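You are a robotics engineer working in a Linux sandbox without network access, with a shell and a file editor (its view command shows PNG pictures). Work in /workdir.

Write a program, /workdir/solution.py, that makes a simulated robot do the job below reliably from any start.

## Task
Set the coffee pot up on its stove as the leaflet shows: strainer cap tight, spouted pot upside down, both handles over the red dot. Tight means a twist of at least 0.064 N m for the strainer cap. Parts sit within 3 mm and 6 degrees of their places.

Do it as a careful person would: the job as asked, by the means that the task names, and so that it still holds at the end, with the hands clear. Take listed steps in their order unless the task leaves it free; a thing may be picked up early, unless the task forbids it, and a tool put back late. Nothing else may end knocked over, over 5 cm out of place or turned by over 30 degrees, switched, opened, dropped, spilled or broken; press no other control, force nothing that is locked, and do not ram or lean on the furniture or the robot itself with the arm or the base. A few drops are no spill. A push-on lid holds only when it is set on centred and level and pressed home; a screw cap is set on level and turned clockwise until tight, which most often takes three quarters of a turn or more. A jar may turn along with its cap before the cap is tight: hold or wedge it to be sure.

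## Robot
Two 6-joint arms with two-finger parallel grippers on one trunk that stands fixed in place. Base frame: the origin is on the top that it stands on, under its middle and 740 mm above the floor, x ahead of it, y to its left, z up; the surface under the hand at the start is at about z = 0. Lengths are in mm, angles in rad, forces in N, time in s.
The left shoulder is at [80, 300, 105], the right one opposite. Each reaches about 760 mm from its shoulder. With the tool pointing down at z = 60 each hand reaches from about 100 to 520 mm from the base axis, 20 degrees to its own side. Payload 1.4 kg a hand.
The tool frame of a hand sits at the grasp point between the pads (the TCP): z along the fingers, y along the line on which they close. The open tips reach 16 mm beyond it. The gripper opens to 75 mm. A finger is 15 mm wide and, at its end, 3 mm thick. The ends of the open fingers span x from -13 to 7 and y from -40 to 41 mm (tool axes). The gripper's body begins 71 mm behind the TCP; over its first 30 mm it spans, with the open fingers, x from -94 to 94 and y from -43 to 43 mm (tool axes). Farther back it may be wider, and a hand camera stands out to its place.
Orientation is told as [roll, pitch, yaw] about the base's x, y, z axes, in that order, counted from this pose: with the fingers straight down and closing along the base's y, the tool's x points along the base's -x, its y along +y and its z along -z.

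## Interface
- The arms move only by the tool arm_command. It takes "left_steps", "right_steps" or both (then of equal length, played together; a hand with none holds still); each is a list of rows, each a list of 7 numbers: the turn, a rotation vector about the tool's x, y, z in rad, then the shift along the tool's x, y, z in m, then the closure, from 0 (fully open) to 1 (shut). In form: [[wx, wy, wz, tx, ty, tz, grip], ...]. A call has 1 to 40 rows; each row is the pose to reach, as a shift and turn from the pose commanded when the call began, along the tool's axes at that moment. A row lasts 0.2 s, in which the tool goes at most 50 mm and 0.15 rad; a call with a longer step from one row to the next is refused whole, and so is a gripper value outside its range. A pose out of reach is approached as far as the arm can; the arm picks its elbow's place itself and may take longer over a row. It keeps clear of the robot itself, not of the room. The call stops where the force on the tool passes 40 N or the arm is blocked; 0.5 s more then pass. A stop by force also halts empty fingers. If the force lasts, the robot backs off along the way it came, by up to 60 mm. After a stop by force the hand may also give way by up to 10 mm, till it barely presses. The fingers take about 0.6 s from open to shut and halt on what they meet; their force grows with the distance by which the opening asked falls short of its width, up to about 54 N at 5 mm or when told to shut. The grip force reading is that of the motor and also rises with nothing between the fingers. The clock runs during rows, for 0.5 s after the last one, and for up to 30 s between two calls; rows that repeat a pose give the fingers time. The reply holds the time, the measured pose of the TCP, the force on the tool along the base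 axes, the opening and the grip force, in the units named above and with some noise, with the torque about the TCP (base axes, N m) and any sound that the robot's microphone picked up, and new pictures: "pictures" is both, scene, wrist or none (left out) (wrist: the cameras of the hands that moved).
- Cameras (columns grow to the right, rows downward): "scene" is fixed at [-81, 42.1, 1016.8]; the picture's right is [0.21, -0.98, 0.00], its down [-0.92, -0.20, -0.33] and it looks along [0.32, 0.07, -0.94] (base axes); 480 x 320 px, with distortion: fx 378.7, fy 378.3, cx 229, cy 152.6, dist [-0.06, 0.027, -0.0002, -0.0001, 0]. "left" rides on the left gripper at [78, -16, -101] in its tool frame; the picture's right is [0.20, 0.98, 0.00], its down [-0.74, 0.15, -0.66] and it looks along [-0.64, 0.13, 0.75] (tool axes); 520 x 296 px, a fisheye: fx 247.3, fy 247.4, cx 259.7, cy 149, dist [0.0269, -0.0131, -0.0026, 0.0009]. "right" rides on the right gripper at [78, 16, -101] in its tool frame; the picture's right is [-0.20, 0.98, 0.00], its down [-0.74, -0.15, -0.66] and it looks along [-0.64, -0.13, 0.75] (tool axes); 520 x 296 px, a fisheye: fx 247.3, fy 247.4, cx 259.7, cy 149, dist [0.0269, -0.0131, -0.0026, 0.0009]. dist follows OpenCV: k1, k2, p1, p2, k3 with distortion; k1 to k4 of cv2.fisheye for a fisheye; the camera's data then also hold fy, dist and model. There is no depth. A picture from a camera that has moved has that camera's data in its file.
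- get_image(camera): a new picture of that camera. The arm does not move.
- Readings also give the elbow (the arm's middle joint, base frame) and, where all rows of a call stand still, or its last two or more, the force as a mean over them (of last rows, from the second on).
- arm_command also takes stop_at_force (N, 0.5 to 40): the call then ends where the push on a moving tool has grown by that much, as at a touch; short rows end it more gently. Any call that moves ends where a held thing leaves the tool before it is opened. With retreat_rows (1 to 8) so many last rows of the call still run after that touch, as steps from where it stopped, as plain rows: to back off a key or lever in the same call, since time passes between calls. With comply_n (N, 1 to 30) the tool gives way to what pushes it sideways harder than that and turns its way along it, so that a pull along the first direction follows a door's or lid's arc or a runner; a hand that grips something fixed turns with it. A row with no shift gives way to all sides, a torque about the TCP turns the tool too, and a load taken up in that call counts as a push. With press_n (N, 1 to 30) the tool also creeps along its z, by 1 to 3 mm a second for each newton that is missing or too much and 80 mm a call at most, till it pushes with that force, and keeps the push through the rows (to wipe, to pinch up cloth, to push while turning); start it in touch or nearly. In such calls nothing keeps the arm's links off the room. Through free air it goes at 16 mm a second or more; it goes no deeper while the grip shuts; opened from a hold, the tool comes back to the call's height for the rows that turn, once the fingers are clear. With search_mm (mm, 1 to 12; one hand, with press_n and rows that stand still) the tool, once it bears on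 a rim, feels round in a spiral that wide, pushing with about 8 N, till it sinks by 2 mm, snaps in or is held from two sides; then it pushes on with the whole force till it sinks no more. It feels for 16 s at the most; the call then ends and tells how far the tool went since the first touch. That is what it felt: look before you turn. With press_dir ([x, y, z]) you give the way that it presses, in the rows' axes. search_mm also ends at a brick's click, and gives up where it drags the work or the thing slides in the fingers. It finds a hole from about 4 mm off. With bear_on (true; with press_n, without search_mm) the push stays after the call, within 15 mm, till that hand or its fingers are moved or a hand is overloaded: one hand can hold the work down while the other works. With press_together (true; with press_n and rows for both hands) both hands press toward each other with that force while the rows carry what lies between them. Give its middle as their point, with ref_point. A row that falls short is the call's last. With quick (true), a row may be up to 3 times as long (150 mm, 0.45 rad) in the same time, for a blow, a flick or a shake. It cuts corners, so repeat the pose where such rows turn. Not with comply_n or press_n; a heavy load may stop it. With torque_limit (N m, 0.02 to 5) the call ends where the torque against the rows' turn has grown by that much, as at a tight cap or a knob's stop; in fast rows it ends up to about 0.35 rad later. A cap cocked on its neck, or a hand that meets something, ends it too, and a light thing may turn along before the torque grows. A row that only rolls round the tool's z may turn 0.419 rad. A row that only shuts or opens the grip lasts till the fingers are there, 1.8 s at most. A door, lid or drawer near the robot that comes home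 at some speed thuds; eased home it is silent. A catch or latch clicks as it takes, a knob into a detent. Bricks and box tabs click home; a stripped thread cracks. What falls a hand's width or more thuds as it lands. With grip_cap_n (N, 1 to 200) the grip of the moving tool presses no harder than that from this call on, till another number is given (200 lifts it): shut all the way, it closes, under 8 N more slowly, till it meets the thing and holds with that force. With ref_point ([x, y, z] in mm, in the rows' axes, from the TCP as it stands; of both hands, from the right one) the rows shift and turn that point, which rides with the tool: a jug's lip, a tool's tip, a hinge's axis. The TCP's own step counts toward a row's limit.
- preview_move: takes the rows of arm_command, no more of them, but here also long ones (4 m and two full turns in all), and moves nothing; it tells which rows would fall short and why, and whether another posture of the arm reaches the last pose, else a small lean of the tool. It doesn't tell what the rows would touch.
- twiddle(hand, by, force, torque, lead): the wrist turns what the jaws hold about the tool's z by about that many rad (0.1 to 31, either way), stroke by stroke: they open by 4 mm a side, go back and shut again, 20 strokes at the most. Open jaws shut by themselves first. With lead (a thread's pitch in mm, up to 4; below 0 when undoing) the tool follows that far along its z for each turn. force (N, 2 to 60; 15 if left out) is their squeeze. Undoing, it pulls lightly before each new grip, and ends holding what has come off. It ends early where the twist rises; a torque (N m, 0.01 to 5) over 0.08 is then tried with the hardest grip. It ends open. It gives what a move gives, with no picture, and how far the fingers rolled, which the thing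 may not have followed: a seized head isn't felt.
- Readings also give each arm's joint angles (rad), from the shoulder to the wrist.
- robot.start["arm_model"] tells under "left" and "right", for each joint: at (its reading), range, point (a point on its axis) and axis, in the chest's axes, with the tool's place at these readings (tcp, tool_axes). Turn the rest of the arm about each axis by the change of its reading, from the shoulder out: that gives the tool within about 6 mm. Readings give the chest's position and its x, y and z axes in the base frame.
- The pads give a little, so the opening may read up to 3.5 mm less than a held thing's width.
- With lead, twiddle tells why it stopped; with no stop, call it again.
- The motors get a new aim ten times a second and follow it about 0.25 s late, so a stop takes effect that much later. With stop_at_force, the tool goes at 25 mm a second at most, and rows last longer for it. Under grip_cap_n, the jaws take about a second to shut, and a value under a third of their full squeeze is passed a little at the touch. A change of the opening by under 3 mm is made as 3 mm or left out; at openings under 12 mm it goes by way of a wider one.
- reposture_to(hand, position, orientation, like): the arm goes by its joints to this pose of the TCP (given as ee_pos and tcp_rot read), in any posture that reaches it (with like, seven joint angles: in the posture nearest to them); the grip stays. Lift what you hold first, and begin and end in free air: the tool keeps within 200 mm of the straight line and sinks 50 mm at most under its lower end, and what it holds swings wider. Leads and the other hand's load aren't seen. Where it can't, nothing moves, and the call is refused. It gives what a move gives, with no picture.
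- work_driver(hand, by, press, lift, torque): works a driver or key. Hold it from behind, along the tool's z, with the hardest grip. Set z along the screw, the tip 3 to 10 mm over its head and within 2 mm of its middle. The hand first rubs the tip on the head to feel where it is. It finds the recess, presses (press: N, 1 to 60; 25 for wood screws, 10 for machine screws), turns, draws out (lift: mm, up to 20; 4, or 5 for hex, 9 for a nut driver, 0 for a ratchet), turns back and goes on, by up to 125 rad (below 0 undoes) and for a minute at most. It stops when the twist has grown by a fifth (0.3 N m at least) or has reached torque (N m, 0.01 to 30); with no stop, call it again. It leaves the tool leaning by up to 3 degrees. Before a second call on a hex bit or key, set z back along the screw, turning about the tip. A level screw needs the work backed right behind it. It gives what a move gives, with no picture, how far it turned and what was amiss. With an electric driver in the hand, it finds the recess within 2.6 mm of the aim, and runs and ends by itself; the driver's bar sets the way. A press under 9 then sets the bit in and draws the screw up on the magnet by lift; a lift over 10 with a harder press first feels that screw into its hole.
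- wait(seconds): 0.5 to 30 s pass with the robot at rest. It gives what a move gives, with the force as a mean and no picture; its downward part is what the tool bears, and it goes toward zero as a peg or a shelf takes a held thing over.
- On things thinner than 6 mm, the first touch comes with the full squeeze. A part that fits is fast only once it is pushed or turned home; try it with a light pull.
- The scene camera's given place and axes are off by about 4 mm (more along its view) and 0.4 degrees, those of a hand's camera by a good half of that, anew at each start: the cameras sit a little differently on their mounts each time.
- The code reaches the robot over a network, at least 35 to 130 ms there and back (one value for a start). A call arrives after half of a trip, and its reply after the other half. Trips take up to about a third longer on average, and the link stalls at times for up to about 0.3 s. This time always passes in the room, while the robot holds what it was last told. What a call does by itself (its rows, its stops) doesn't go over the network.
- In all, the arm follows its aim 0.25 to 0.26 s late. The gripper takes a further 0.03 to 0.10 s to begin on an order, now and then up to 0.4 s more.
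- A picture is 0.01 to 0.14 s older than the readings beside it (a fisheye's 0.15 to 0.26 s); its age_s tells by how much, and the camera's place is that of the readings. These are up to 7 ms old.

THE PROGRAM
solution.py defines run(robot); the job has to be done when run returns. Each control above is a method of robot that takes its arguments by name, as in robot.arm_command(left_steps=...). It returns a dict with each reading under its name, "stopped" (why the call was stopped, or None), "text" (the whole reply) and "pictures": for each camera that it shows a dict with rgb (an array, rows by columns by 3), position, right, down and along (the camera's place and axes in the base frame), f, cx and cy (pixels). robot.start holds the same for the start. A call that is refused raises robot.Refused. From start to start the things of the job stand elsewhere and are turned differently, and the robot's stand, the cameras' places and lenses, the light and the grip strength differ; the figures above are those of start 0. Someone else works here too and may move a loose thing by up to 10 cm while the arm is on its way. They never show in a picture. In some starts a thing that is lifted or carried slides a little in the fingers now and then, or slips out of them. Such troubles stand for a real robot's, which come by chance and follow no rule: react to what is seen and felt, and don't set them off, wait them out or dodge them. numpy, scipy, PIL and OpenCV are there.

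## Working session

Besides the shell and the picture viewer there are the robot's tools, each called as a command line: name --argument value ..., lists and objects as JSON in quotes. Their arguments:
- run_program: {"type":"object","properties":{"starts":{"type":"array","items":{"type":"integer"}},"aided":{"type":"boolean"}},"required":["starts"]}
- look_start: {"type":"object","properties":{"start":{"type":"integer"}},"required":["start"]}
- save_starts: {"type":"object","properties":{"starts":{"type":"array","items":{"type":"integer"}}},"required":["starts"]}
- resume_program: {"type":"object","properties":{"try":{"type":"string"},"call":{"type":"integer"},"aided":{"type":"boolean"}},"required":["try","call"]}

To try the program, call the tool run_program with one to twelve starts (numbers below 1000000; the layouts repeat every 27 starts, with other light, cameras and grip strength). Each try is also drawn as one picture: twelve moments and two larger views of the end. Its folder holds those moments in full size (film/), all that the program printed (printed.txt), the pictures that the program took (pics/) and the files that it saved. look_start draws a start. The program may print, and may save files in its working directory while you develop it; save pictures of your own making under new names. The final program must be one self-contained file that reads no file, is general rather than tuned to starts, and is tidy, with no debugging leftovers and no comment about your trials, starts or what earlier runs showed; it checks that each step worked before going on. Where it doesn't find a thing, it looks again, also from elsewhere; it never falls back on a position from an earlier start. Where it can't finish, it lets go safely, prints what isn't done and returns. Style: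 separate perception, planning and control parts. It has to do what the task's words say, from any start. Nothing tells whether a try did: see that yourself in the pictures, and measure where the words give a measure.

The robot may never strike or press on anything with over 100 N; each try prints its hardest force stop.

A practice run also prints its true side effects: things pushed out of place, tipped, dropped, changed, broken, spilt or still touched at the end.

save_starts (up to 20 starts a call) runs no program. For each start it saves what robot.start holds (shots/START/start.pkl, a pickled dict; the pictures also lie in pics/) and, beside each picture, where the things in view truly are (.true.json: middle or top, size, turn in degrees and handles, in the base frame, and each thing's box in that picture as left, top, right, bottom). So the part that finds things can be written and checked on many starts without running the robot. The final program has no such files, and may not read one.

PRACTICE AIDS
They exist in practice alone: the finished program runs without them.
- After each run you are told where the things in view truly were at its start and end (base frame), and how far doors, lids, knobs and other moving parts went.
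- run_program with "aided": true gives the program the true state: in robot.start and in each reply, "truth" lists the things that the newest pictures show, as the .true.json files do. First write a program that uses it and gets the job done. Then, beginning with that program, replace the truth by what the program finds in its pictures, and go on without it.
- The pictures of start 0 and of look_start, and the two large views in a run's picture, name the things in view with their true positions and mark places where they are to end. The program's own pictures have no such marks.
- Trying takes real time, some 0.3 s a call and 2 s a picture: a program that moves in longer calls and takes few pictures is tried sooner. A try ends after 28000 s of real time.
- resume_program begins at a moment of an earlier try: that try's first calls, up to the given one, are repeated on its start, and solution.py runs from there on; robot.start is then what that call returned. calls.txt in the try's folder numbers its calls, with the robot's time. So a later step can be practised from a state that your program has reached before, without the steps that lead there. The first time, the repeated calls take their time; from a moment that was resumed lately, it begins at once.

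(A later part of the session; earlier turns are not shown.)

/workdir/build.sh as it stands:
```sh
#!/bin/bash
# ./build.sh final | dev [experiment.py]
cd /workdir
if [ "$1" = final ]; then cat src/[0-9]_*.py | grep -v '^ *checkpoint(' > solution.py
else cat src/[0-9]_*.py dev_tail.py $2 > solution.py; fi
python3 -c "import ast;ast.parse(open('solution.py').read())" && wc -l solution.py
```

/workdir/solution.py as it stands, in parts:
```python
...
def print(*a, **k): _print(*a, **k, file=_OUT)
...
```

```bash
cd /workdir && sed -n '1,310p' src/6_planning.py
```

```text
# ======================================================================================
# Planning
# ======================================================================================

JOINT_MARGIN = 0.04
ROUTE_MARGIN = 12.0
SLIDING_ROOM = 10.0
LEANS = (-0.6, -0.45, -0.3, -0.15, 0.0, 0.12, 0.25, 0.38, 0.52, 0.68, 0.85)
MOST_LEAN = 1.1
TURNS = np.arange(36) * 2 * pi / 36

# hold: the tool's pose in the part's frame. goal: where the part goes.
# width: of the part where it is held. opening: of the fingers on the way in.
Transfer = namedtuple("Transfer", "merit hand hold goal width opening")


def stance(position, yaw, lean, bank=0.0):
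    """A pose of the tool. With lean, the camera's side is lower and the fingers point ahead."""
    return pose(position, rot_z(yaw) @ rot_y(-lean) @ rot_x(bank) @ DOWN)


def points_down(tool):
    return -tool[2, 2] > cos(MOST_LEAN)


def to_polar(hand, tool):
    """Swing, radius, height, yaw from the radius, lean and bank, round the arm's foot."""
    x, y, z = tool[:3, 3] - FOOT[hand]
    axes, swing = tool[:3, :3] @ DOWN, atan2(y, x)
    return np.array([swing, hypot(x, y), z, wrap(atan2(axes[1, 0], axes[0, 0]) - swing),
                     asin(axes[2, 0]), atan2(axes[2, 1], axes[2, 2])])


def from_polar(hand, polar):
    swing, radius, z, yaw, lean, bank = polar
    return stance(FOOT[hand] + (radius * cos(swing), radius * sin(swing), z), swing + yaw, lean, bank)


def backed_off(tool, distance):
    return tool @ pose((0, 0, -distance))


def straight_line(start, end, step=6.0):
    """Poses from one to another, without the first."""
    twist = to_twist(inverse(start) @ end)
    count = int(max(norm(twist[:3]), 150 * norm(twist[3:])) / step) + 1
    return [start @ from_twist(twist * k / count) for k in range(1, count + 1)]


def hold_on(name, turn, lean):
    """The tool's pose in the frame of a part that it holds."""
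    part = PARTS[name]
    height = part.tip_height + part.depth * cos(lean) + 5.5 * abs(sin(lean))
    return stance((0, 0, height), turn, lean) @ pose((-1, 0, part.depth - 15.5))


class Space:
    """What one arm, with what it holds, has to keep clear of."""

    def __init__(self, eyes, hand, opening=None, without=()):
        world = self.world = eyes.world
        self.hand, self.barred = hand, eyes.barred[hand]
        self.fingers = finger_balls(eyes.opening[hand] if opening is None else opening)
        held = [name for name in world.with_riders(hand)[1:] if name not in without]
        self.load = np.vstack([np.zeros((0, 3))] + [solid.placed(world.relative(name, hand)[0]).outline()
                                                    for name in held for solid in THINGS[name].solids])
        self.load = np.vstack([self.load, self.load - SLIDING_ROOM * world.pose_of(hand)[2, :3]])
        things = eyes.obstacles((*held, *without))
        self.solids = SolidSet(things + eyes.fixtures)
        self.berths = np.array([0] * len(things) + [5 if solid in ARM_STANDS else 12 for solid in eyes.fixtures])[:, None]
        self.other_arm = None

    def mind_other_arm(self, eyes):
        self.other_arm = eyes.balls_of(other_hand(self.hand))
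        return self

    def joints(self, tool, margin=JOINT_MARGIN):
        q = self.world.joints_at(self.hand, tool)
        return q if is_in_range(q, margin) else None

    def clearance(self, tool, over_table=True):
        """The least gap at a pose of the tool, in mm; far below zero if the arm cannot get there."""
        q = self.joints(tool)
        if q is None:
            return -1000.0
        balls = arm_balls(self.hand, q, self.fingers, tool)
        balls = np.vstack([balls, np.column_stack([carry(tool, self.load), np.zeros(len(self.load))])])
        moving, hand = balls[2:], balls[13:]
        gaps = [(self.solids.distances(moving[:, :3]) - self.berths - moving[:, 3]).min(), body_gap(self.hand, q),
                *(100 * norm(q - barred) - 25 for barred in self.barred)]
        if len(self.load):
            gaps.append(ball_gap(balls[:7], balls[-len(self.load):]) - 10)
        if over_table:
            gaps.append((hand[:, 2] - hand[:, 3]).min())
        if self.other_arm is not None:
            gaps.append(ball_gap(moving, self.other_arm) - 20)
        return min(gaps)

    def lowest_point(self, tool):
        return carry(tool, np.vstack([self.load, self.fingers[:, :3]]))[:, 2].min()

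    def route(self, start, end, margin=ROUTE_MARGIN):
        """Poses of the tool that lead from one pose to another, keeping a held part about level."""
        if self.joints(end, 0.01) is None:
            raise NoWay(f"a pose is out of the {self.hand} arm's reach")
        return Router(self, start, end, margin).route()

    def has_route(self, start, end):
        try:
            return bool(self.route(start, end, ROUTE_MARGIN / 2))
        except NoWay:
            return False


class Router:
    """Finds a way between two poses of the tool, in polar terms round the arm's foot."""

    SCALE = np.array([300, 1, 1, 110, 150, 150])

    def __init__(self, space, start, end, margin):
        self.space, self.margin = space, margin
        self.tool_at = partial(from_polar, space.hand)
        self.ends = np.array([to_polar(space.hand, start), to_polar(space.hand, end)])
        self.end_gaps = np.array([max(space.clearance(start), -25), max(space.clearance(end), 0)]) - 1
        self.hang = max(tool[2, 3] - space.lowest_point(tool) for tool in (start, end))

    def is_clear(self, polar):
        """Near the ends it may be as tight as it is there."""
        allowed = (self.end_gaps + norm((self.ends - polar) * self.SCALE) / 8).min()
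        return self.space.clearance(self.tool_at(polar)) >= min(allowed, self.margin)

    def between(self, start, end):
        return np.linspace(start, end, int(norm((end - start) * self.SCALE) / 12) + 2)[1:]

    def is_open(self, start, end):
        polars = self.between(start, end)[:-1]
        return all(self.is_clear(polars[k]) for k in sorted(range(len(polars)), key=lambda k: (k + 2) % 4))

    def above(self, polar, floor, tilt):
        """The pose raised until all that hangs from the hand is over a height, tilted, and drawn into reach."""
        candidates = [polar + (0, shift, max(floor + self.hang - polar[2], 30 * tilt), 0, tilt, 0)
                      for shift in (0, -15, 15, -30, 30, -45, 50, -60, -80, -100, -130)]
        return next(filter(self.is_clear, candidates), None)

    def plain_ways(self):
        """Straight where it is near or high; else over the loose things. Tilted a little, the hand gets higher."""
        start, end = self.ends
        if norm(self.tool_at(start)[:3, 3] - self.tool_at(end)[:3, 3]) < 70 or self.ends[:, 2].min() - self.hang > 80:
            yield [start, end]
        for tilt, floor in itertools.product((0, 0.15, 0.3, 0.45), (82, 110, 150, 60, 200)):
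            first, last = self.above(start, floor, tilt), self.above(end, floor, tilt)
            if first is not None and last is not None:
                yield [start, first, last, end]
                for share in (0.3, 0.7):
                    middle = self.above(first + share * (last - first) + (0, 30, 0, 0, 0, 0), floor, 0.15)
                    if middle is not None:
                        yield [start, first, middle, last, end]

    def random_way(self):
        """Grows a tree from each end toward random poses until the two meet."""
        random = np.random.default_rng(0)
        spread = np.array([0.3, 0, 0, 0.6, 0 if len(self.space.load) else 0.4, 0])
        trees = [[[end]] for end in self.ends]
        for count in range(900):
            goal = self.ends[0] + (self.ends[1] - self.ends[0]) * random.uniform(size=6) + random.normal(size=6) * spread
            goal[1:3] = random.uniform(110, 560), random.uniform(15, 200) + self.hang
            goal[4] += random.uniform(-0.05, 0.45)
            first = self.grow(trees[count % 2], goal, 8)
            second = self.grow(trees[1 - count % 2], first[-1], 100)
            if np.allclose(first[-1], second[-1]):
                return self.shortened((first + second[-2::-1])[::-1 if count % 2 else 1])
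        raise NoWay(f"the {self.space.hand} arm finds no clear way")

    def grow(self, tree, goal, steps):
        """Lengthens the branch that ends nearest to a pose toward it, and returns that branch."""
        branch = tree[norm((np.array([branch[-1] for branch in tree]) - goal) * self.SCALE).argmin()]
        for polar in itertools.takewhile(self.is_clear, self.between(branch[-1], goal)[:steps]):
            branch = branch + [polar]
            tree.append(branch)
        return branch

    def shortened(self, stops):
        kept, k = [stops[0]], 0
        while k < len(stops) - 1:
            k = next(j for j in range(len(stops) - 1, k, -1) if j == k + 1 or self.is_open(stops[k], stops[j]))
            kept.append(stops[k])
        return kept

    def route(self):
        stops = next((way for way in self.plain_ways() if all(map(self.is_open, way, way[1:]))), None)
        stops = stops or self.random_way()
        return [self.tool_at(polar) for start, end in zip(stops, stops[1:]) for polar in self.between(start, end)]


def other_hand(hand):
    return HANDS[hand == HANDS[0]]


def hands_near(point):
    return sorted(HANDS, key=lambda hand: norm(point - FOOT[hand]))


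def parking_place(space, swing):
    """A high pose, swung outward by about an angle."""
    poses = [from_polar(space.hand, (-MIRROR[space.hand] * turn, radius, 235, 0, 0.5, 0))
             for turn in swing + np.array([0, 0.4, -0.4, 0.8, -0.8, -1.2]) for radius in (235, 205)]
    return max(poses, key=lambda tool: min(space.clearance(tool), 26))


def best_view(space, point, margin, turn=0.0, distances=(105, 140, 190, 250)):
    """A pose from which the hand's camera sees a point from above, yawed by about an angle from the radius."""
    swing = to_polar(space.hand, pose(point))[0]
    choices = itertools.product(np.arange(-4, 5) * 0.4, (-0.25, 0.0, 0.2, 0.4, 0.6, 0.75), distances, (0.3, 0))

    def cost(choice):
        yaw, lean, distance, offset = choice
        return abs(yaw - turn) + 2 * abs(lean) + distance / 100 + 2 * (0.3 - offset)

    for yaw, lean, distance, offset in sorted(choices, key=cost):
        tool = stance(point, swing + yaw, lean) @ pose((offset * distance, 0, -distance))
        if tool[2, 3] > 100 and space.joints(tool, 0.1) is not None and space.clearance(tool) > margin:
            return tool
    return None


class Search:
    """Keeps track of where on the table a missing thing may still be."""

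    def __init__(self, eyes):
        self.eyes = eyes
        self.is_table = np.zeros(len(TABLE_SPOTS), bool)
        self.chances, self.signs = np.ones(len(TABLE_SPOTS)), np.zeros(len(TABLE_SPOTS))

    def note(self, picture, signs):
        """Takes in where a picture shows bare table, and where it shows faint signs of a missing thing."""
        is_bare = self.eyes.map_table(picture)
        self.is_table |= is_bare
        self.chances[is_bare] *= 0.1
        for score, spot in signs:
            self.signs = np.maximum(self.signs, score * (norm(TABLE_SPOTS - spot) < 35))

    @staticmethod
    def blurred(values):
        grid = values.reshape(len(set(TABLE_SPOTS[:, 0])), -1).astype(float)
        return cv2.GaussianBlur(grid, (0, 0), 2.5).ravel()

    def next_spot(self):
        """The likeliest spot, which from then on counts as searched."""
        is_free = SolidSet(self.eyes.obstacles(()) + self.eyes.fixtures).distances(TABLE_SPOTS).min(0) > 20
        is_near_table = np.minimum(self.blurred(self.is_table) / 0.1 + 1e-4, 1)
        liking = np.exp(12 * self.signs - norm(TABLE_SPOTS - self.eyes.lost_at) / 250)
        chances = self.chances * is_free * is_near_table * liking
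        spot = TABLE_SPOTS[np.argmax(chances * self.blurred(chances))]
        is_searched = norm(TABLE_SPOTS - spot) < 75
        self.chances[is_searched] *= 0.1
        self.signs[is_searched] = 0
        return spot


def free_spots(eyes, name):
    """Places on the table with room for a part, those between the arms first."""
    solids = SolidSet(eyes.obstacles(eyes.world.with_riders(name)) + eyes.fixtures)
    spots = lattice(range(140, 361, 20), range(-380, 381, 20), [10])
    room = solids.distances(spots).min(0)
    chosen = []
    for k in np.argsort(norm(spots - (240, 0, 10)) - 3 * np.minimum(room, 110)):
        if room[k] > 55 and all(norm(spots[k] - spot) > 70 for spot in chosen) and eyes.is_on_table(spots[k], 25):
            chosen.append(spots[k])
    return [upright(x, y) for x, y, _ in chosen]


def spots_near(eyes, name):
    here = eyes.world.pose_of(name)[:3, 3]
    return sorted(free_spots(eyes, name), key=lambda spot: norm(spot[:3, 3] - here))[:12]


def spot_for_held(eyes, hand):
    """A roomy place near by to which a hand can take what it holds or, failing that, the one under it."""
    world, space = eyes.world, Space(eyes, hand).mind_other_arm(eyes)
    name = world.held_by(hand)
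    here, hanging = world.pose_of(name), DOWN @ world.value[name][:3, :3]
    rest = resting(name, np.eye(3) if points_down(world.value[name]) else hanging)
    yaw = yaw_of(here @ inverse(rest))

    def tools(place):
        return [raised(place, height) @ inverse(world.value[name]) for height in (TransferPlanner.LIFT, 0, 60)]

    def room(place):
        return min(space.clearance(tool, over_table=False) for tool in tools(place))

    for spot in spots_near(eyes, name):
        places = (spot @ upright(yaw=yaw + turn) @ rest for turn in sorted(wrap(TURNS), key=abs))
        place = next((place for place in places if room(place) > 18), None)
        if place is not None and space.has_route(world.pose_of(hand), tools(place)[0]):
            return place
    below = upright(*here[:2, 3], 0, yaw) @ rest
    if room(below) < -2 or not eyes.is_on_table(below[:3, 3], -30):
        raise Trouble(f"there is no room to put the {name} down")
    return below


def is_close(place, seat):
    return norm(place[:3, 3] - seat[:3, 3]) < 10


def level(place):
    """The pose without its tilt, where that is slight."""
    return upright(*place[:3, 3], yaw_of(place)) if is_upright(place) else place
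```

```bash
cd /workdir && sed -n '398,627p' src/6_planning.py
```

```text
        self.wide = {hand: Space(eyes, hand, opening, self.moving) for hand in HANDS}
        self.narrow = {hand: Space(eyes, hand, width + 4, self.moving) for hand in HANDS}
        self.holds = self.own_holds()

    def own_holds(self):
        """The holds that leave the part's handle and spout free, with a merit each."""
        solids = THINGS[self.name].solids
        holds = {}
        for k, lean in itertools.product(range(len(TURNS)), LEANS):
            hold = hold_on(self.name, TURNS[k], lean)
            gap = 20.0
            if THINGS[self.name].has_yaw:
                balls = np.vstack([finger_balls(self.width), palm_balls("left"), palm_balls("right")])
                gap = (SolidSet(solids[1:]).distances(carry(hold, balls[:, :3])) - balls[:, 3]).min()
            if gap > 7:
                off = abs(lean - self.part.lean)
                holds[k, lean] = min(gap, 16) / 2 - 10 * off - 12 * off ** 2
        return holds

    def merit_of(self, space, tools, least, enough):
        """Grows with the room round the hand and to the joints' ends; None if there is too little."""
        joints = [space.joints(tool, 2 * JOINT_MARGIN) for tool in tools]
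        if any(q is None for q in joints):
            return None
        gap = min(space.clearance(tool, over_table=False) for tool in tools)
        palm = carry(tools[0], palm_balls(space.hand)[:, :3])[:, 2] - palm_balls(space.hand)[:, 3]
        slack = min(min((q - JOINT_LOW).min(), (JOINT_HIGH - q).min()) for q in joints)
        if gap < least or palm.min() < 8:
            return None
        return 8 * (min(gap, enough) - least) / (enough - least) + 20 * min(slack, 0.25)

    def in_the_open(self, hand, tool):
        return self.merit_of(self.wide[hand], [tool, backed_off(tool, self.HOVER), raised(tool, self.LIFT)], 4, 20)

    def on_stove(self, hand, tool):
        least, enough = (max(1 - self.setbacks / 2, -1.5), 2) if self.name == "burner" else (-3, 1)
        return self.merit_of(self.narrow[hand], [raised(tool, 2), raised(tool, self.part.entry + 14)], least, enough)

    def liking(self, hand, k, lean):
        return self.holds.get((k, lean), -50) / 2 + self.whims[hand] + self.whims[lean] + self.whims[1 + k // 3]

    def options(self, place, judge):
        """The merit of each hand and hold with the part at a place."""
        merits = {(hand, k, lean): judge(hand, place @ hold_on(self.name, TURNS[k], lean))
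                  for hand in HANDS if norm(place[:2, 3] - FOOT[hand][:2]) < 680 for k, lean in self.holds}
        return {key: merit + self.liking(*key) for key, merit in merits.items() if merit is not None}

    def best(self, picks, drops, goal):
        """The best transfer that both ends allow. A round part may arrive turned."""
        best = None
        for (hand, k, lean), merit in picks.items():
            for j in [k] if THINGS[self.name].has_yaw else range(len(TURNS)):
                if (hand, j, lean) in drops and (best is None or merit + drops[hand, j, lean] > best.merit):
                    best = Transfer(merit + drops[hand, j, lean], hand, hold_on(self.name, TURNS[k], lean),
                                    goal @ upright(yaw=TURNS[j] - TURNS[k]), self.width, self.opening)
        return best

    def has_room(self, place):
        points = np.vstack([solid.placed(place).outline() for solid in THINGS[self.name].solids])
        return self.wide[HANDS[0]].solids.distances(points).min() > 18

    def plan(self, goal):
        """A transfer to the goal or, if no hand can do that in one go, to a spot on the way.

        On the way there a poor hold matters less. Returns the transfer, or None, and whether it leads to the goal.
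        """
        picks = self.options(level(self.world.pose_of(self.name)), self.in_the_open)
        drops = self.options(goal, self.on_stove)
        direct = self.best(picks, drops, goal)
        if not picks or (direct is not None and (direct.merit > 23 or is_close(self.world.pose_of(self.name), goal))):
            return direct, True
        best = (direct.merit + 4, direct, True) if direct else (-np.inf, None, False)
        for spot in free_spots(self.eyes, self.name)[:14]:
            at_spot = {(hand, k, lean): self.in_the_open(hand, spot @ hold_on(self.name, TURNS[k], lean))
                       for hand, lean in {key[::2] for key in (*picks, *drops)} for k in range(len(TURNS))}
            for turn in range(0, len(TURNS), 2 if THINGS[self.name].has_yaw else len(TURNS)):
                if not self.has_room(spot @ upright(yaw=TURNS[turn])):
                    continue
                there = {(hand, (k - turn) % len(TURNS), lean): merit + self.liking(hand, (k - turn) % len(TURNS), lean)
                         for (hand, k, lean), merit in at_spot.items() if merit is not None}
                first, second = self.best(picks, there, spot @ upright(yaw=TURNS[turn])), self.best(there, drops, goal)
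                merit = min(first.merit + 8, second.merit) if first and second else -np.inf
                if merit > best[0]:
                    best = (merit, first, False)
            if best[0] > 27:
                break
        return best[1:]


class AsidePlanner(TransferPlanner):
    """Plans a move that stands a part on a free spot, however it rests now.

    Where the hand cannot turn it that far, the part is laid where it can be stood up next time.
    """

    BANK_COST = 12.0

    def tilts(self):
        """Tilts about the fingers' closing line with which the part may be let go: it stands, rocks upright, or lies."""
        is_flat = THINGS[self.name].height < 0.6 * self.width
        return ([0], [0.25], [0.65], [pi / 2], [1.75]) if is_flat else ([0], [0.25], [pi / 2], [1.9, 1.25])

    def own_holds(self):
        """Holds from all sides in which the fingers touch only the part's round wall, with a merit each."""
        thing, holds = THINGS[self.name], []
        whole, closed = SolidSet(thing.solids), finger_balls(self.width)
        juts_out = [norm(solid.outline()[:, :2]).max() > self.width / 2 + 3 for solid in thing.solids]
        on_the_way = np.vstack([finger_balls(self.opening) - (0, 0, back, 0) for back in (0, 10, 22)]
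                               + [palm_balls(hand) for hand in HANDS])
        changes = [(0, 0)] + [(lower, 11 - self.part.depth) for lower in (0, 11, 22, 33)]
        for turn, lean, (lower, deeper) in itertools.product(TURNS, np.arange(-15, 16) * 0.2, changes):
            hold = raised(hold_on(self.name, turn, lean), -lower) @ pose((0, 0, deeper))
            if 8 < carry(hold, (0, 0, 5))[2] < thing.height + 4:
                extras = whole.distances(carry(hold, closed[:, :3]))[juts_out] - closed[:, 3]
                gap = min(extras.min(initial=8), (whole.distances(carry(hold, on_the_way[:, :3])) - on_the_way[:, 3]).min())
                if gap > 2.5:
                    holds.append((hold, gap + (4 * deeper - lower) / 8 + self.random.uniform(0, 2 * self.setbacks)))
        return holds

    def merit_at(self, hand, tool):
        """The merit of a pose of the open hand over the table; 0 if it cannot be taken."""
        bank_cost = self.BANK_COST * abs(tool[2, 1])
        if not points_down(tool) or bank_cost > 7.2 or self.wide[hand].lowest_point(tool) < 4:
            return 0.0
        return max((self.in_the_open(hand, tool) or -9) + 9 - bank_cost - 4 * tool[2, 0] ** 2, 0.0)

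    def picks(self, place, holds):
        for (hold, liking), hand in itertools.product(holds, HANDS):
            merit = self.merit_at(hand, place @ hold)
            if merit:
                yield Transfer(merit + liking + self.whims[hand], hand, hold, None, self.width, self.opening)

    def can_be_stood_up(self, place):
        """Whether a part there can be taken in a hold that leans forward once the part stands."""
        holds = [(hold, 0) for hold, _ in self.holds if points_down(hold) and hold[2, 0] < 0]
        return any(pick.merit > 15 for pick in self.picks(place, holds))

    def tilted(self, hold, tilt):
        return resting(self.name, cv2.Rodrigues(tilt * hold[:3, 1])[0])

    def goals(self, pick, tilt, spots):
        """Places at which a hand can let the part go with a tilt."""
        rest, lying = self.tilted(pick.hold, tilt), self.tilted(pick.hold, np.sign(tilt) * pi / 2)
        for spot, yaw in itertools.product(spots, (0, 0.5, -0.5, 1, -1, 1.5, -1.5, 1.9, -1.9)):
            turned = spot @ upright(yaw=yaw - to_polar(pick.hand, spot @ rest @ pick.hold)[3])
            if (self.merit_at(pick.hand, turned @ rest @ pick.hold) > 12 and self.has_room(turned @ rest)
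                    and (abs(tilt) < 1 or self.can_be_stood_up(turned @ lying))):
                yield turned @ rest

    def plan(self, _=None):
        picks = sorted(self.picks(level(self.world.pose_of(self.name)), self.holds), key=lambda pick: -pick.merit)
        spots = spots_near(self.eyes, self.name)
        for tilts in self.tilts():
            moves = ((pick, sign * tilt) for pick in picks for tilt in tilts for sign in (1, -1)[:1 + (tilt > 0)]
                     if points_down(self.tilted(pick.hold, sign * tilt) @ pick.hold))
            for pick, tilt in itertools.islice(moves, 16):
                for goal in self.goals(pick, tilt, spots):
                    return pick._replace(goal=goal), False
        return None, False


class HandlePlanner(AsidePlanner):
    """Plans to take a lying can by the flat faces of its handle, and to turn it about the handle till it rocks upright."""

    BANK_COST = 0.0

    def tilts(self):
        return [0.56], [0.66]

    def own_holds(self):
        body, holds = SolidSet(THINGS[self.name].solids[:1]), []
        balls = np.vstack([finger_balls(self.opening)] + [palm_balls(hand) for hand in HANDS])
        for side, yaw, lean, out in itertools.product((-1, 1), (0, pi), np.arange(-3, 4) * 0.2, (54, 60, 66, 72)):
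            hold = pose((out, 0, HANDLE_HEIGHT[self.name]), rot_x(side * pi / 2)) @ stance((0, 0, 0), yaw, lean)
            hold = hold @ pose((-1, 0, -7))
            gap = (body.distances(carry(hold, balls[:, :3])) - balls[:, 3]).min()
            if gap > 5:
                holds.append((hold, min(gap, 12) - out / 4 - 5 * abs(lean) + self.random.uniform(0, 2 * self.setbacks)))
        return holds

    def tilted(self, hold, tilt):
        return resting(self.name, rot_x(tilt))


def plan_transfer(planner, eyes, name, setbacks, goal=None):
    """Plans with the fingers wide open or, where there is no room for that, just wide enough."""
    width = PARTS[name].width
    choices = [(planner, width, FULL_OPENING), (planner, width, width + 10)]
    if name in CANS and is_lying(eyes.world.pose_of(name)):
        choices.append((HandlePlanner, HANDLE_THICKNESS, 3 * HANDLE_THICKNESS))
    for kind, width, opening in choices:
        transfer, is_direct = kind(eyes, name, setbacks, width, opening).plan(goal)
        if transfer is not None:
            return transfer, is_direct
    raise Trouble(f"no hand can move the {name} to where it has to go")


# A clockwise stroke round the cap: the hand, its lean, the hold's first yaw, and how far it turns.
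Stroke = namedtuple("Stroke", "merit hand lean start span")
SHORTEST_STROKE = 0.62


def can_press(space, tool):
    """Whether the open hand has room at a pose and over it, and the arm can be told to press there."""
    q = space.joints(tool, 0.12)
    if q is None or min(space.clearance(tool), space.clearance(raised(tool, 25))) < 7:
        return False
    command = q + press_offset(space.hand, q, FULL_PRESS)
    return is_in_range(command, 0.06) and body_gap(space.hand, command) > 12


def plan_stroke(eyes, preferred, setbacks):
    """The longest stroke that a hand can make, with a liking for one hand and for a slight lean."""
    place, random = pose(eyes.world.pose_of("cap")[:3, 3]), np.random.default_rng(setbacks)
    strokes = []
    for hand, lean in itertools.product(HANDS, [lean for lean in LEANS if lean > 0]):
        space = Space(eyes, hand, FULL_OPENING, ["cap"])
        is_free = [can_press(space, place @ hold_on("cap", yaw, lean)) for yaw in TURNS]
        liking = 4 * (hand == preferred) - 15 * abs(lean - 0.25) + random.uniform(0, 3 * setbacks)
        for first in range(len(TURNS)):
            longest = max(17 - 2 * setbacks, 6)
            count = next((n for n in range(longest) if not is_free[first - n]), longest)
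            span = (count - 1) * TURNS[1]
            if span > SHORTEST_STROKE:
                off_middle = abs(space.joints(place @ hold_on("cap", TURNS[first - count // 2], lean))[5])
                strokes.append(Stroke(count - off_middle + liking, hand, lean, TURNS[first], span))
    if not strokes:
        raise Trouble("no hand can turn the cap")
    return max(strokes, key=lambda stroke: stroke.merit)
```

```bash
cd /workdir && cp -r src src_048 && ./build.sh final && awk 'length>125' solution.py | wc -l && awk '{ if (length>m) m=length } END {print m}' solution.py && (python3 -m pyflakes solution.py 2>&1 | head); grep -n -i -E "start [0-9]|trial|debug|run [0-9]|open\(|pickle|truth|checkpoint|print\(" solution.py | cut -c1-150
```

```text
2801 solution.py
0
125
python3.13: No module named pyflakes
1441:    def is_open(self, start, end):
1491:            k = next(j for j in range(len(stops) - 1, k, -1) if j == k + 1 or self.is_open(stops[k], stops[j]))
1735:    def in_the_open(self, hand, tool):
1777:            at_spot = {(hand, k, lean): self.in_the_open(hand, spot @ hold_on(self.name, TURNS[k], lean))
1828:        return max((self.in_the_open(hand, tool) or -9) + 9 - bank_cost - 4 * tool[2, 0] ** 2, 0.0)
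2782:                print("Setback:", trouble)
2791:            print("Not done:", "; ".join(step.words for step in self.open_steps()))
2797:            print("The hands may not be clear:", trouble)
```

run_program --starts '[128,129,130,131,132,133,134,135,136,137,138,139]'

```text
start 128: the program ran to its end; ended at 616 s after 226 calls; force stops 0; side effects: none; picture: runs/048_start128/film.png
truly, at the start (base frame, mm): spirit stove middle [193.0, 91.0, 34.0], turned -160.0 degrees; brass burner middle [316.0, -103.0, 12.0], turned 171.0 degrees; water boiler middle [220.0, 241.0, 30.0], turned -42.0 degrees; coffee basket middle [344.0, 112.0, 34.0], turned 43.0 degrees; spouted pot middle [177.0, -90.0, 30.0], turned 71.0 degrees; strainer cap middle [400.0, 321.0, 6.0], turned 112.0 degrees; leaflet middle [572.0, -31.0, 133.0], turned -77.0 degrees
truly, at the end (base frame, mm): spirit stove middle [128.0, 147.0, 34.0], turned -162.0 degrees; brass burner middle [148.0, 154.0, 28.0], turned -109.0 degrees; water boiler middle [120.0, 146.0, 86.0], turned -162.0 degrees; coffee basket middle [149.0, 155.0, 100.0], turned -32.0 degrees; spouted pot middle [136.0, 151.0, 149.0], turned -162.0 degrees

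start 129: the program ran to its end; ended at 867 s after 311 calls; force stops 0; side effects: none; picture: runs/048_start129/film.png
truly, at the start (base frame, mm): spirit stove middle [174.0, 70.0, 34.0], turned 7.0 degrees; brass burner middle [308.0, 139.0, 12.0], turned 14.0 degrees; water boiler middle [420.0, 357.0, 30.0], turned -6.0 degrees; coffee basket middle [307.0, 222.0, 34.0], turned -133.0 degrees; spouted pot middle [365.0, -109.0, 30.0], turned 96.0 degrees; strainer cap middle [155.0, 299.0, 6.0], turned 63.0 degrees; leaflet middle [580.0, 65.0, 133.0], turned -98.0 degrees
truly, at the end (base frame, mm): spirit stove middle [174.0, 70.0, 34.0], turned 7.0 degrees; brass burner middle [152.0, 67.0, 28.0], turned -6.0 degrees; water boiler middle [181.0, 72.0, 86.0], turned 8.0 degrees; coffee basket middle [151.0, 68.0, 100.0], turned 144.0 degrees; spouted pot middle [166.0, 69.0, 149.0], turned 7.0 degrees
Setback: the burner has been moved
Setback: the left arm was stopped: stopped in row 7 (left hand): the held thing left the tool; the commanded pose is now the measured one
Setback: the cap is not where it was

start 130: the program ran to its end; ended at 642 s after 251 calls; force stops 0; side effects: none; picture: runs/048_start130/film.png
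truly, at the start (base frame, mm): spirit stove middle [283.0, 166.0, 34.0], turned -79.0 degrees; brass burner middle [356.0, 358.0, 12.0], turned 90.0 degrees; water boiler middle [407.0, 488.0, 30.0], turned -42.0 degrees; coffee basket middle [576.0, 269.0, 34.0], turned 84.0 degrees; spouted pot middle [166.0, 41.0, 30.0], turned 96.0 degrees; strainer cap middle [444.0, 205.0, 6.0], turned 29.0 degrees; leaflet middle [546.0, -90.0, 133.0], turned -140.0 degrees
truly, at the end (base frame, mm): spirit stove middle [283.0, 166.0, 34.0], turned -79.0 degrees; brass burner middle [280.0, 187.0, 28.0], turned 11.0 degrees; water boiler middle [284.0, 159.0, 86.0], turned -79.0 degrees; coffee basket middle [278.0, 188.0, 100.0], turned 35.0 degrees; spouted pot middle [280.0, 174.0, 149.0], turned -79.0 degrees

start 131: the program ran to its end; ended at 669 s after 259 calls; force stops 0; side effects: none; picture: runs/048_start131/film.png
truly, at the start (base frame, mm): spirit stove middle [265.0, -71.0, 34.0], turned 160.0 degrees; brass burner middle [393.0, -172.0, 12.0], turned 92.0 degrees; water boiler middle [261.0, 246.0, 30.0], turned 58.0 degrees; coffee basket middle [152.0, 78.0, 34.0], turned 176.0 degrees; spouted pot middle [206.0, -217.0, 30.0], turned 15.0 degrees; strainer cap middle [288.0, 395.0, 6.0], turned -48.0 degrees; leaflet middle [529.0, 119.0, 133.0], turned -97.0 degrees
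truly, at the end (base frame, mm): spirit stove middle [265.0, -71.0, 34.0], turned 160.0 degrees; brass burner middle [286.0, -77.0, 28.0], turned 72.0 degrees; water boiler middle [257.0, -67.0, 86.0], turned 160.0 degrees; coffee basket middle [285.0, -77.0, 100.0], turned 127.0 degrees; spouted pot middle [272.0, -72.0, 149.0], turned 160.0 degrees; strainer cap middle [285.0, -77.0, 130.0], turned -146.0 degrees; leaflet middle [529.0, 119.0, 133.0], turned -97.0 degrees

start 132: the program ran to its end; ended at 615 s after 241 calls; force stops 0; side effects: none; picture: runs/048_start132/film.png
truly, at the start (base frame, mm): spirit stove middle [248.0, 26.0, 34.0], turned -15.0 degrees; brass burner middle [408.0, -47.0, 12.0], turned 136.0 degrees; water boiler middle [320.0, 370.0, 30.0], turned 83.0 degrees; coffee basket middle [306.0, 169.0, 34.0], turned -101.0 degrees; spouted pot middle [175.0, -185.0, 30.0], turned 31.0 degrees; strainer cap middle [447.0, 203.0, 6.0], turned 93.0 degrees; leaflet middle [580.0, -69.0, 133.0], turned -89.0 degrees
truly, at the end (base frame, mm): spirit stove middle [249.0, 26.0, 34.0], turned -15.0 degrees; brass burner middle [227.0, 31.0, 28.0], turned -159.0 degrees; water boiler middle [256.0, 24.0, 86.0], turned -15.0 degrees; coffee basket middle [227.0, 32.0, 100.0], turned -164.0 degrees; spouted pot middle [240.0, 28.0, 149.0], turned -15.0 degrees

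start 133: the program ran to its end; ended at 662 s after 254 calls; force stops 0; side effects: none; picture: runs/048_start133/film.png
truly, at the start (base frame, mm): spirit stove middle [218.0, 178.0, 34.0], turned -176.0 degrees; brass burner middle [77.0, 84.0, 12.0], turned -173.0 degrees; water boiler middle [382.0, 74.0, 30.0], turned -37.0 degrees; coffee basket middle [326.0, 417.0, 34.0], turned 11.0 degrees; spouted pot middle [325.0, -93.0, 30.0], turned 113.0 degrees; strainer cap middle [300.0, 552.0, 6.0], turned -79.0 degrees; leaflet middle [571.0, 21.0, 133.0], turned -87.0 degrees
truly, at the end (base frame, mm): spirit stove middle [218.0, 177.0, 34.0], turned -177.0 degrees; brass burner middle [240.0, 179.0, 28.0], turned -119.0 degrees; water boiler middle [209.0, 177.0, 86.0], turned -176.0 degrees; coffee basket middle [239.0, 179.0, 100.0], turned -36.0 degrees; spouted pot middle [224.0, 178.0, 149.0], turned -176.0 degrees

start 134: the program ran to its end; ended at 608 s after 236 calls; force stops 0; side effects: none; picture: runs/048_start134/film.png
truly, at the start (base frame, mm): spirit stove middle [181.0, 5.0, 34.0], turned -157.0 degrees; brass burner middle [338.0, -4.0, 12.0], turned 36.0 degrees; water boiler middle [262.0, 167.0, 30.0], turned 33.0 degrees; coffee basket middle [308.0, -159.0, 34.0], turned 118.0 degrees; spouted pot middle [217.0, -384.0, 30.0], turned 78.0 degrees; strainer cap middle [299.0, 330.0, 6.0], turned 154.0 degrees; leaflet middle [554.0, -151.0, 133.0], turned -79.0 degrees
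truly, at the end (base frame, mm): spirit stove middle [182.0, 5.0, 34.0], turned -157.0 degrees; brass burner middle [202.0, 13.0, 28.0], turned -41.0 degrees; water boiler middle [173.0, 2.0, 86.0], turned -160.0 degrees; coffee basket middle [200.0, 12.0, 100.0], turned 166.0 degrees; spouted pot middle [187.0, 7.0, 149.0], turned -157.0 degrees; leaflet middle [554.0, -151.0, 133.0], turned -79.0 degrees

start 135: the program ran to its end; ended at 646 s after 236 calls; force stops 0; side effects: none; picture: runs/048_start135/film.png
truly, at the start (base frame, mm): spirit stove middle [192.0, 37.0, 34.0], turned -153.0 degrees; brass burner middle [121.0, -139.0, 12.0], turned -110.0 degrees; water boiler middle [306.0, 482.0, 30.0], turned 114.0 degrees; coffee basket middle [293.0, 298.0, 34.0], turned 109.0 degrees; spouted pot middle [334.0, -28.0, 30.0], turned 87.0 degrees; strainer cap middle [400.0, 223.0, 6.0], turned 168.0 degrees; leaflet middle [624.0, 47.0, 133.0], turned -81.0 degrees
truly, at the end (base frame, mm): spirit stove middle [192.0, 37.0, 34.0], turned -153.0 degrees; brass burner middle [211.0, 47.0, 28.0], turned -113.0 degrees; water boiler middle [184.0, 34.0, 86.0], turned -153.0 degrees; coffee basket middle [211.0, 48.0, 100.0], turned 40.0 degrees; spouted pot middle [198.0, 42.0, 149.0], turned -153.0 degrees

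start 136: the program ran to its end; ended at 605 s after 231 calls; force stops 0; side effects: none; picture: runs/048_start136/film.png
truly, at the start (base frame, mm): spirit stove middle [143.0, 92.0, 34.0], turned 98.0 degrees; brass burner middle [341.0, -121.0, 12.0], turned -50.0 degrees; water boiler middle [291.0, 65.0, 30.0], turned 70.0 degrees; coffee basket middle [266.0, 242.0, 34.0], turned 114.0 degrees; spouted pot middle [171.0, -64.0, 30.0], turned 165.0 degrees; strainer cap middle [442.0, 293.0, 6.0], turned -19.0 degrees; leaflet middle [612.0, 154.0, 133.0], turned -87.0 degrees
truly, at the end (base frame, mm): spirit stove middle [143.0, 92.0, 34.0], turned 98.0 degrees; brass burner middle [146.0, 70.0, 28.0], turned -42.0 degrees; water boiler middle [142.0, 102.0, 86.0], turned 98.0 degrees; coffee basket middle [146.0, 71.0, 100.0], turned 43.0 degrees; spouted pot middle [143.0, 85.0, 149.0], turned 98.0 degrees

start 137: the program ran to its end; ended at 653 s after 239 calls; force stops 0; side effects: none; picture: runs/048_start137/film.png
truly, at the start (base frame, mm): spirit stove middle [200.0, -3.0, 34.0], turned -29.0 degrees; brass burner middle [382.0, 7.0, 12.0], turned 130.0 degrees; water boiler middle [265.0, 200.0, 30.0], turned 175.0 degrees; coffee basket middle [434.0, 244.0, 34.0], turned -159.0 degrees; spouted pot middle [361.0, -299.0, 30.0], turned -157.0 degrees; strainer cap middle [309.0, 412.0, 6.0], turned -91.0 degrees; leaflet middle [606.0, 40.0, 133.0], turned -89.0 degrees
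truly, at the end (base frame, mm): spirit stove middle [200.0, -3.0, 34.0], turned -29.0 degrees; brass burner middle [181.0, 7.0, 28.0], turned -40.0 degrees; water boiler middle [207.0, -7.0, 86.0], turned -29.0 degrees; coffee basket middle [180.0, 9.0, 100.0], turned 117.0 degrees; spouted pot middle [193.0, 2.0, 149.0], turned -29.0 degrees
Setback: the burner has been moved

start 138: the program ran to its end; ended at 694 s after 251 calls; force stops 0; side effects: none; picture: runs/048_start138/film.png
truly, at the start (base frame, mm): spirit stove middle [357.0, 209.0, 34.0], turned -119.0 degrees; brass burner middle [321.0, -8.0, 12.0], turned -66.0 degrees; water boiler middle [120.0, 145.0, 30.0], turned -69.0 degrees; coffee basket middle [196.0, 342.0, 34.0], turned -144.0 degrees; spouted pot middle [262.0, -189.0, 30.0], turned -119.0 degrees; strainer cap middle [346.0, 411.0, 6.0], turned 28.0 degrees; leaflet middle [569.0, 206.0, 133.0], turned -88.0 degrees
truly, at the end (base frame, mm): spirit stove middle [357.0, 209.0, 34.0], turned -119.0 degrees; brass burner middle [367.0, 228.0, 28.0], turned -96.0 degrees; water boiler middle [353.0, 202.0, 86.0], turned -120.0 degrees; coffee basket middle [368.0, 228.0, 100.0], turned -173.0 degrees; spouted pot middle [360.0, 215.0, 149.0], turned -119.0 degrees; leaflet middle [569.0, 206.0, 133.0], turned -88.0 degrees

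start 139: the program ran to its end; ended at 907 s after 351 calls; force stops 0; side effects: none; picture: runs/048_start139/film.png
truly, at the start (base frame, mm): spirit stove middle [101.0, -118.0, 34.0], turned 176.0 degrees; brass burner middle [319.0, -102.0, 12.0], turned -10.0 degrees; water boiler middle [272.0, 188.0, 30.0], turned -138.0 degrees; coffee basket middle [501.0, 218.0, 34.0], turned 147.0 degrees; spouted pot middle [340.0, -229.0, 30.0], turned 65.0 degrees; strainer cap middle [305.0, 307.0, 6.0], turned -69.0 degrees; leaflet middle [531.0, -104.0, 133.0], turned -89.0 degrees
truly, at the end (base frame, mm): spirit stove middle [101.0, -118.0, 34.0], turned 176.0 degrees; brass burner middle [123.0, -120.0, 28.0], turned 6.0 degrees; water boiler middle [94.0, -117.0, 86.0], turned 174.0 degrees; coffee basket middle [123.0, -121.0, 100.0], turned 134.0 degrees; spouted pot middle [109.0, -119.0, 149.0], turned 176.0 degrees; leaflet middle [531.0, -104.0, 133.0], turned -89.0 degrees
Setback: the boiler has been moved
Setback: the left arm was stopped: stopped in row 6 (left hand): the held thing left the tool; the commanded pose is now the measured one
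Setback: the right arm was stopped: stopped in row 8 (right hand): the held thing left the tool; the commanded pose is now the measured one
Setback: the pot does not go onto its seat
```

```bash
cd /workdir && ls runs | tail -13 && ls runs/048_start139 && cat > chk.py <<'E'
"""python3 chk.py file : file has lines 'start  stove x y z yaw | burner x y z | boiler x y z yaw | basket x y z | pot x y z yaw'"""
import sys, numpy as np
def axis(v,o): a=np.radians(v[3]); return np.array(v[:2])-o*np.array([np.cos(a),np.sin(a)])
for l in open(sys.argv[1]):
    s,*p=l.split('|'); st,bu,bo,ba,po=[[float(x) for x in q.split()] for q in p]
    c=axis(st,21.5); w=lambda a:(a+180)%360-180; n=np.linalg.norm
    print(s,'burner %.1f z%d | boiler %.1f z%d y%+d | basket %.1f z%d | pot %.1f z%d y%+d (from basket %.1f)'%(n(bu[:2]-c),bu[2],n(axis(bo,30)-c),bo[2],w(bo[3]-st[3]),n(ba[:2]-c),ba[2],n(axis(po,14.5)-c),po[2],w(po[3]-st[3]),n(axis(po,14.5)-ba[:2])))
E
cat > e048.txt <<'E'
128|128 147 34 -162|148 154 28|120 146 86 -162|149 155 100|136 151 149 -162
129|174 70 34 7|152 67 28|181 72 86 8|151 68 100|166 69 149 7
130|283 166 34 -79|280 187 28|284 159 86 -79|278 188 100|280 174 149 -79
131|265 -71 34 160|286 -77 28|257 -67 86 160|285 -77 100|272 -72 149 160
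132|249 26 34 -15|227 31 28|256 24 86 -15|227 32 100|240 28 149 -15
133|218 177 34 -177|240 179 28|209 177 86 -176|239 179 100|224 178 149 -176
134|182 5 34 -157|202 13 28|173 2 86 -160|200 12 100|187 7 149 -157
135|192 37 34 -153|211 47 28|184 34 86 -153|211 48 100|198 42 149 -153
136|143 92 34 98|146 70 28|142 102 86 98|146 71 100|143 85 149 98
137|200 -3 34 -29|181 7 28|207 -7 86 -29|180 9 100|193 2 149 -29
138|357 209 34 -119|367 228 28|353 202 86 -120|368 228 100|360 215 149 -119
139|101 -118 34 176|123 -120 28|94 -117 86 174|123 -121 100|109 -119 149 176
E
python3 chk.py e048.txt; cmp solution.py runs/048_start139/solution.py && echo same
```

```text
047_start127
048_start128
048_start129
048_start130
048_start131
048_start132
048_start133
048_start134
048_start135
048_start136
048_start137
048_start138
048_start139
calls.txt
film
film.png
pics
printed.txt
solution.py
128 burner 0.6 z28 | boiler 1.6 z86 y+0 | basket 1.5 z100 | pot 2.3 z149 y+0 (from basket 0.9)
129 burner 0.8 z28 | boiler 1.4 z86 y+1 | basket 1.8 z100 | pot 1.1 z149 y+0 (from basket 1.0)
130 burner 1.1 z28 | boiler 1.5 z86 y+0 | basket 1.3 z100 | pot 2.0 z149 y+0 (from basket 0.8)
131 burner 1.6 z28 | boiler 1.1 z86 y+0 | basket 1.4 z100 | pot 1.5 z149 y+0 (from basket 0.6)
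132 burner 1.4 z28 | boiler 1.2 z86 y+0 | basket 1.3 z100 | pot 2.2 z149 y+0 (from basket 1.0)
133 burner 1.0 z28 | boiler 1.1 z86 y+1 | basket 1.0 z100 | pot 1.3 z149 y+1 (from basket 0.5)
134 burner 0.5 z28 | boiler 1.3 z86 y-3 | basket 2.3 z100 | pot 1.6 z149 y+0 (from basket 0.8)
135 burner 0.3 z28 | boiler 1.0 z86 y+0 | basket 1.2 z100 | pot 1.8 z149 y+0 (from basket 0.6)
136 burner 0.7 z28 | boiler 1.6 z86 y+0 | basket 0.3 z100 | pot 1.0 z149 y+0 (from basket 1.0)
137 burner 0.5 z28 | boiler 0.5 z86 y+0 | basket 2.0 z100 | pot 1.8 z149 y+0 (from basket 0.3)
138 burner 0.5 z28 | boiler 0.6 z86 y-1 | basket 0.6 z100 | pot 0.4 z149 y+0 (from basket 1.0)
139 burner 0.7 z28 | boiler 1.5 z86 y-2 | basket 1.6 z100 | pot 1.1 z149 y+0 (from basket 1.1)
same
```

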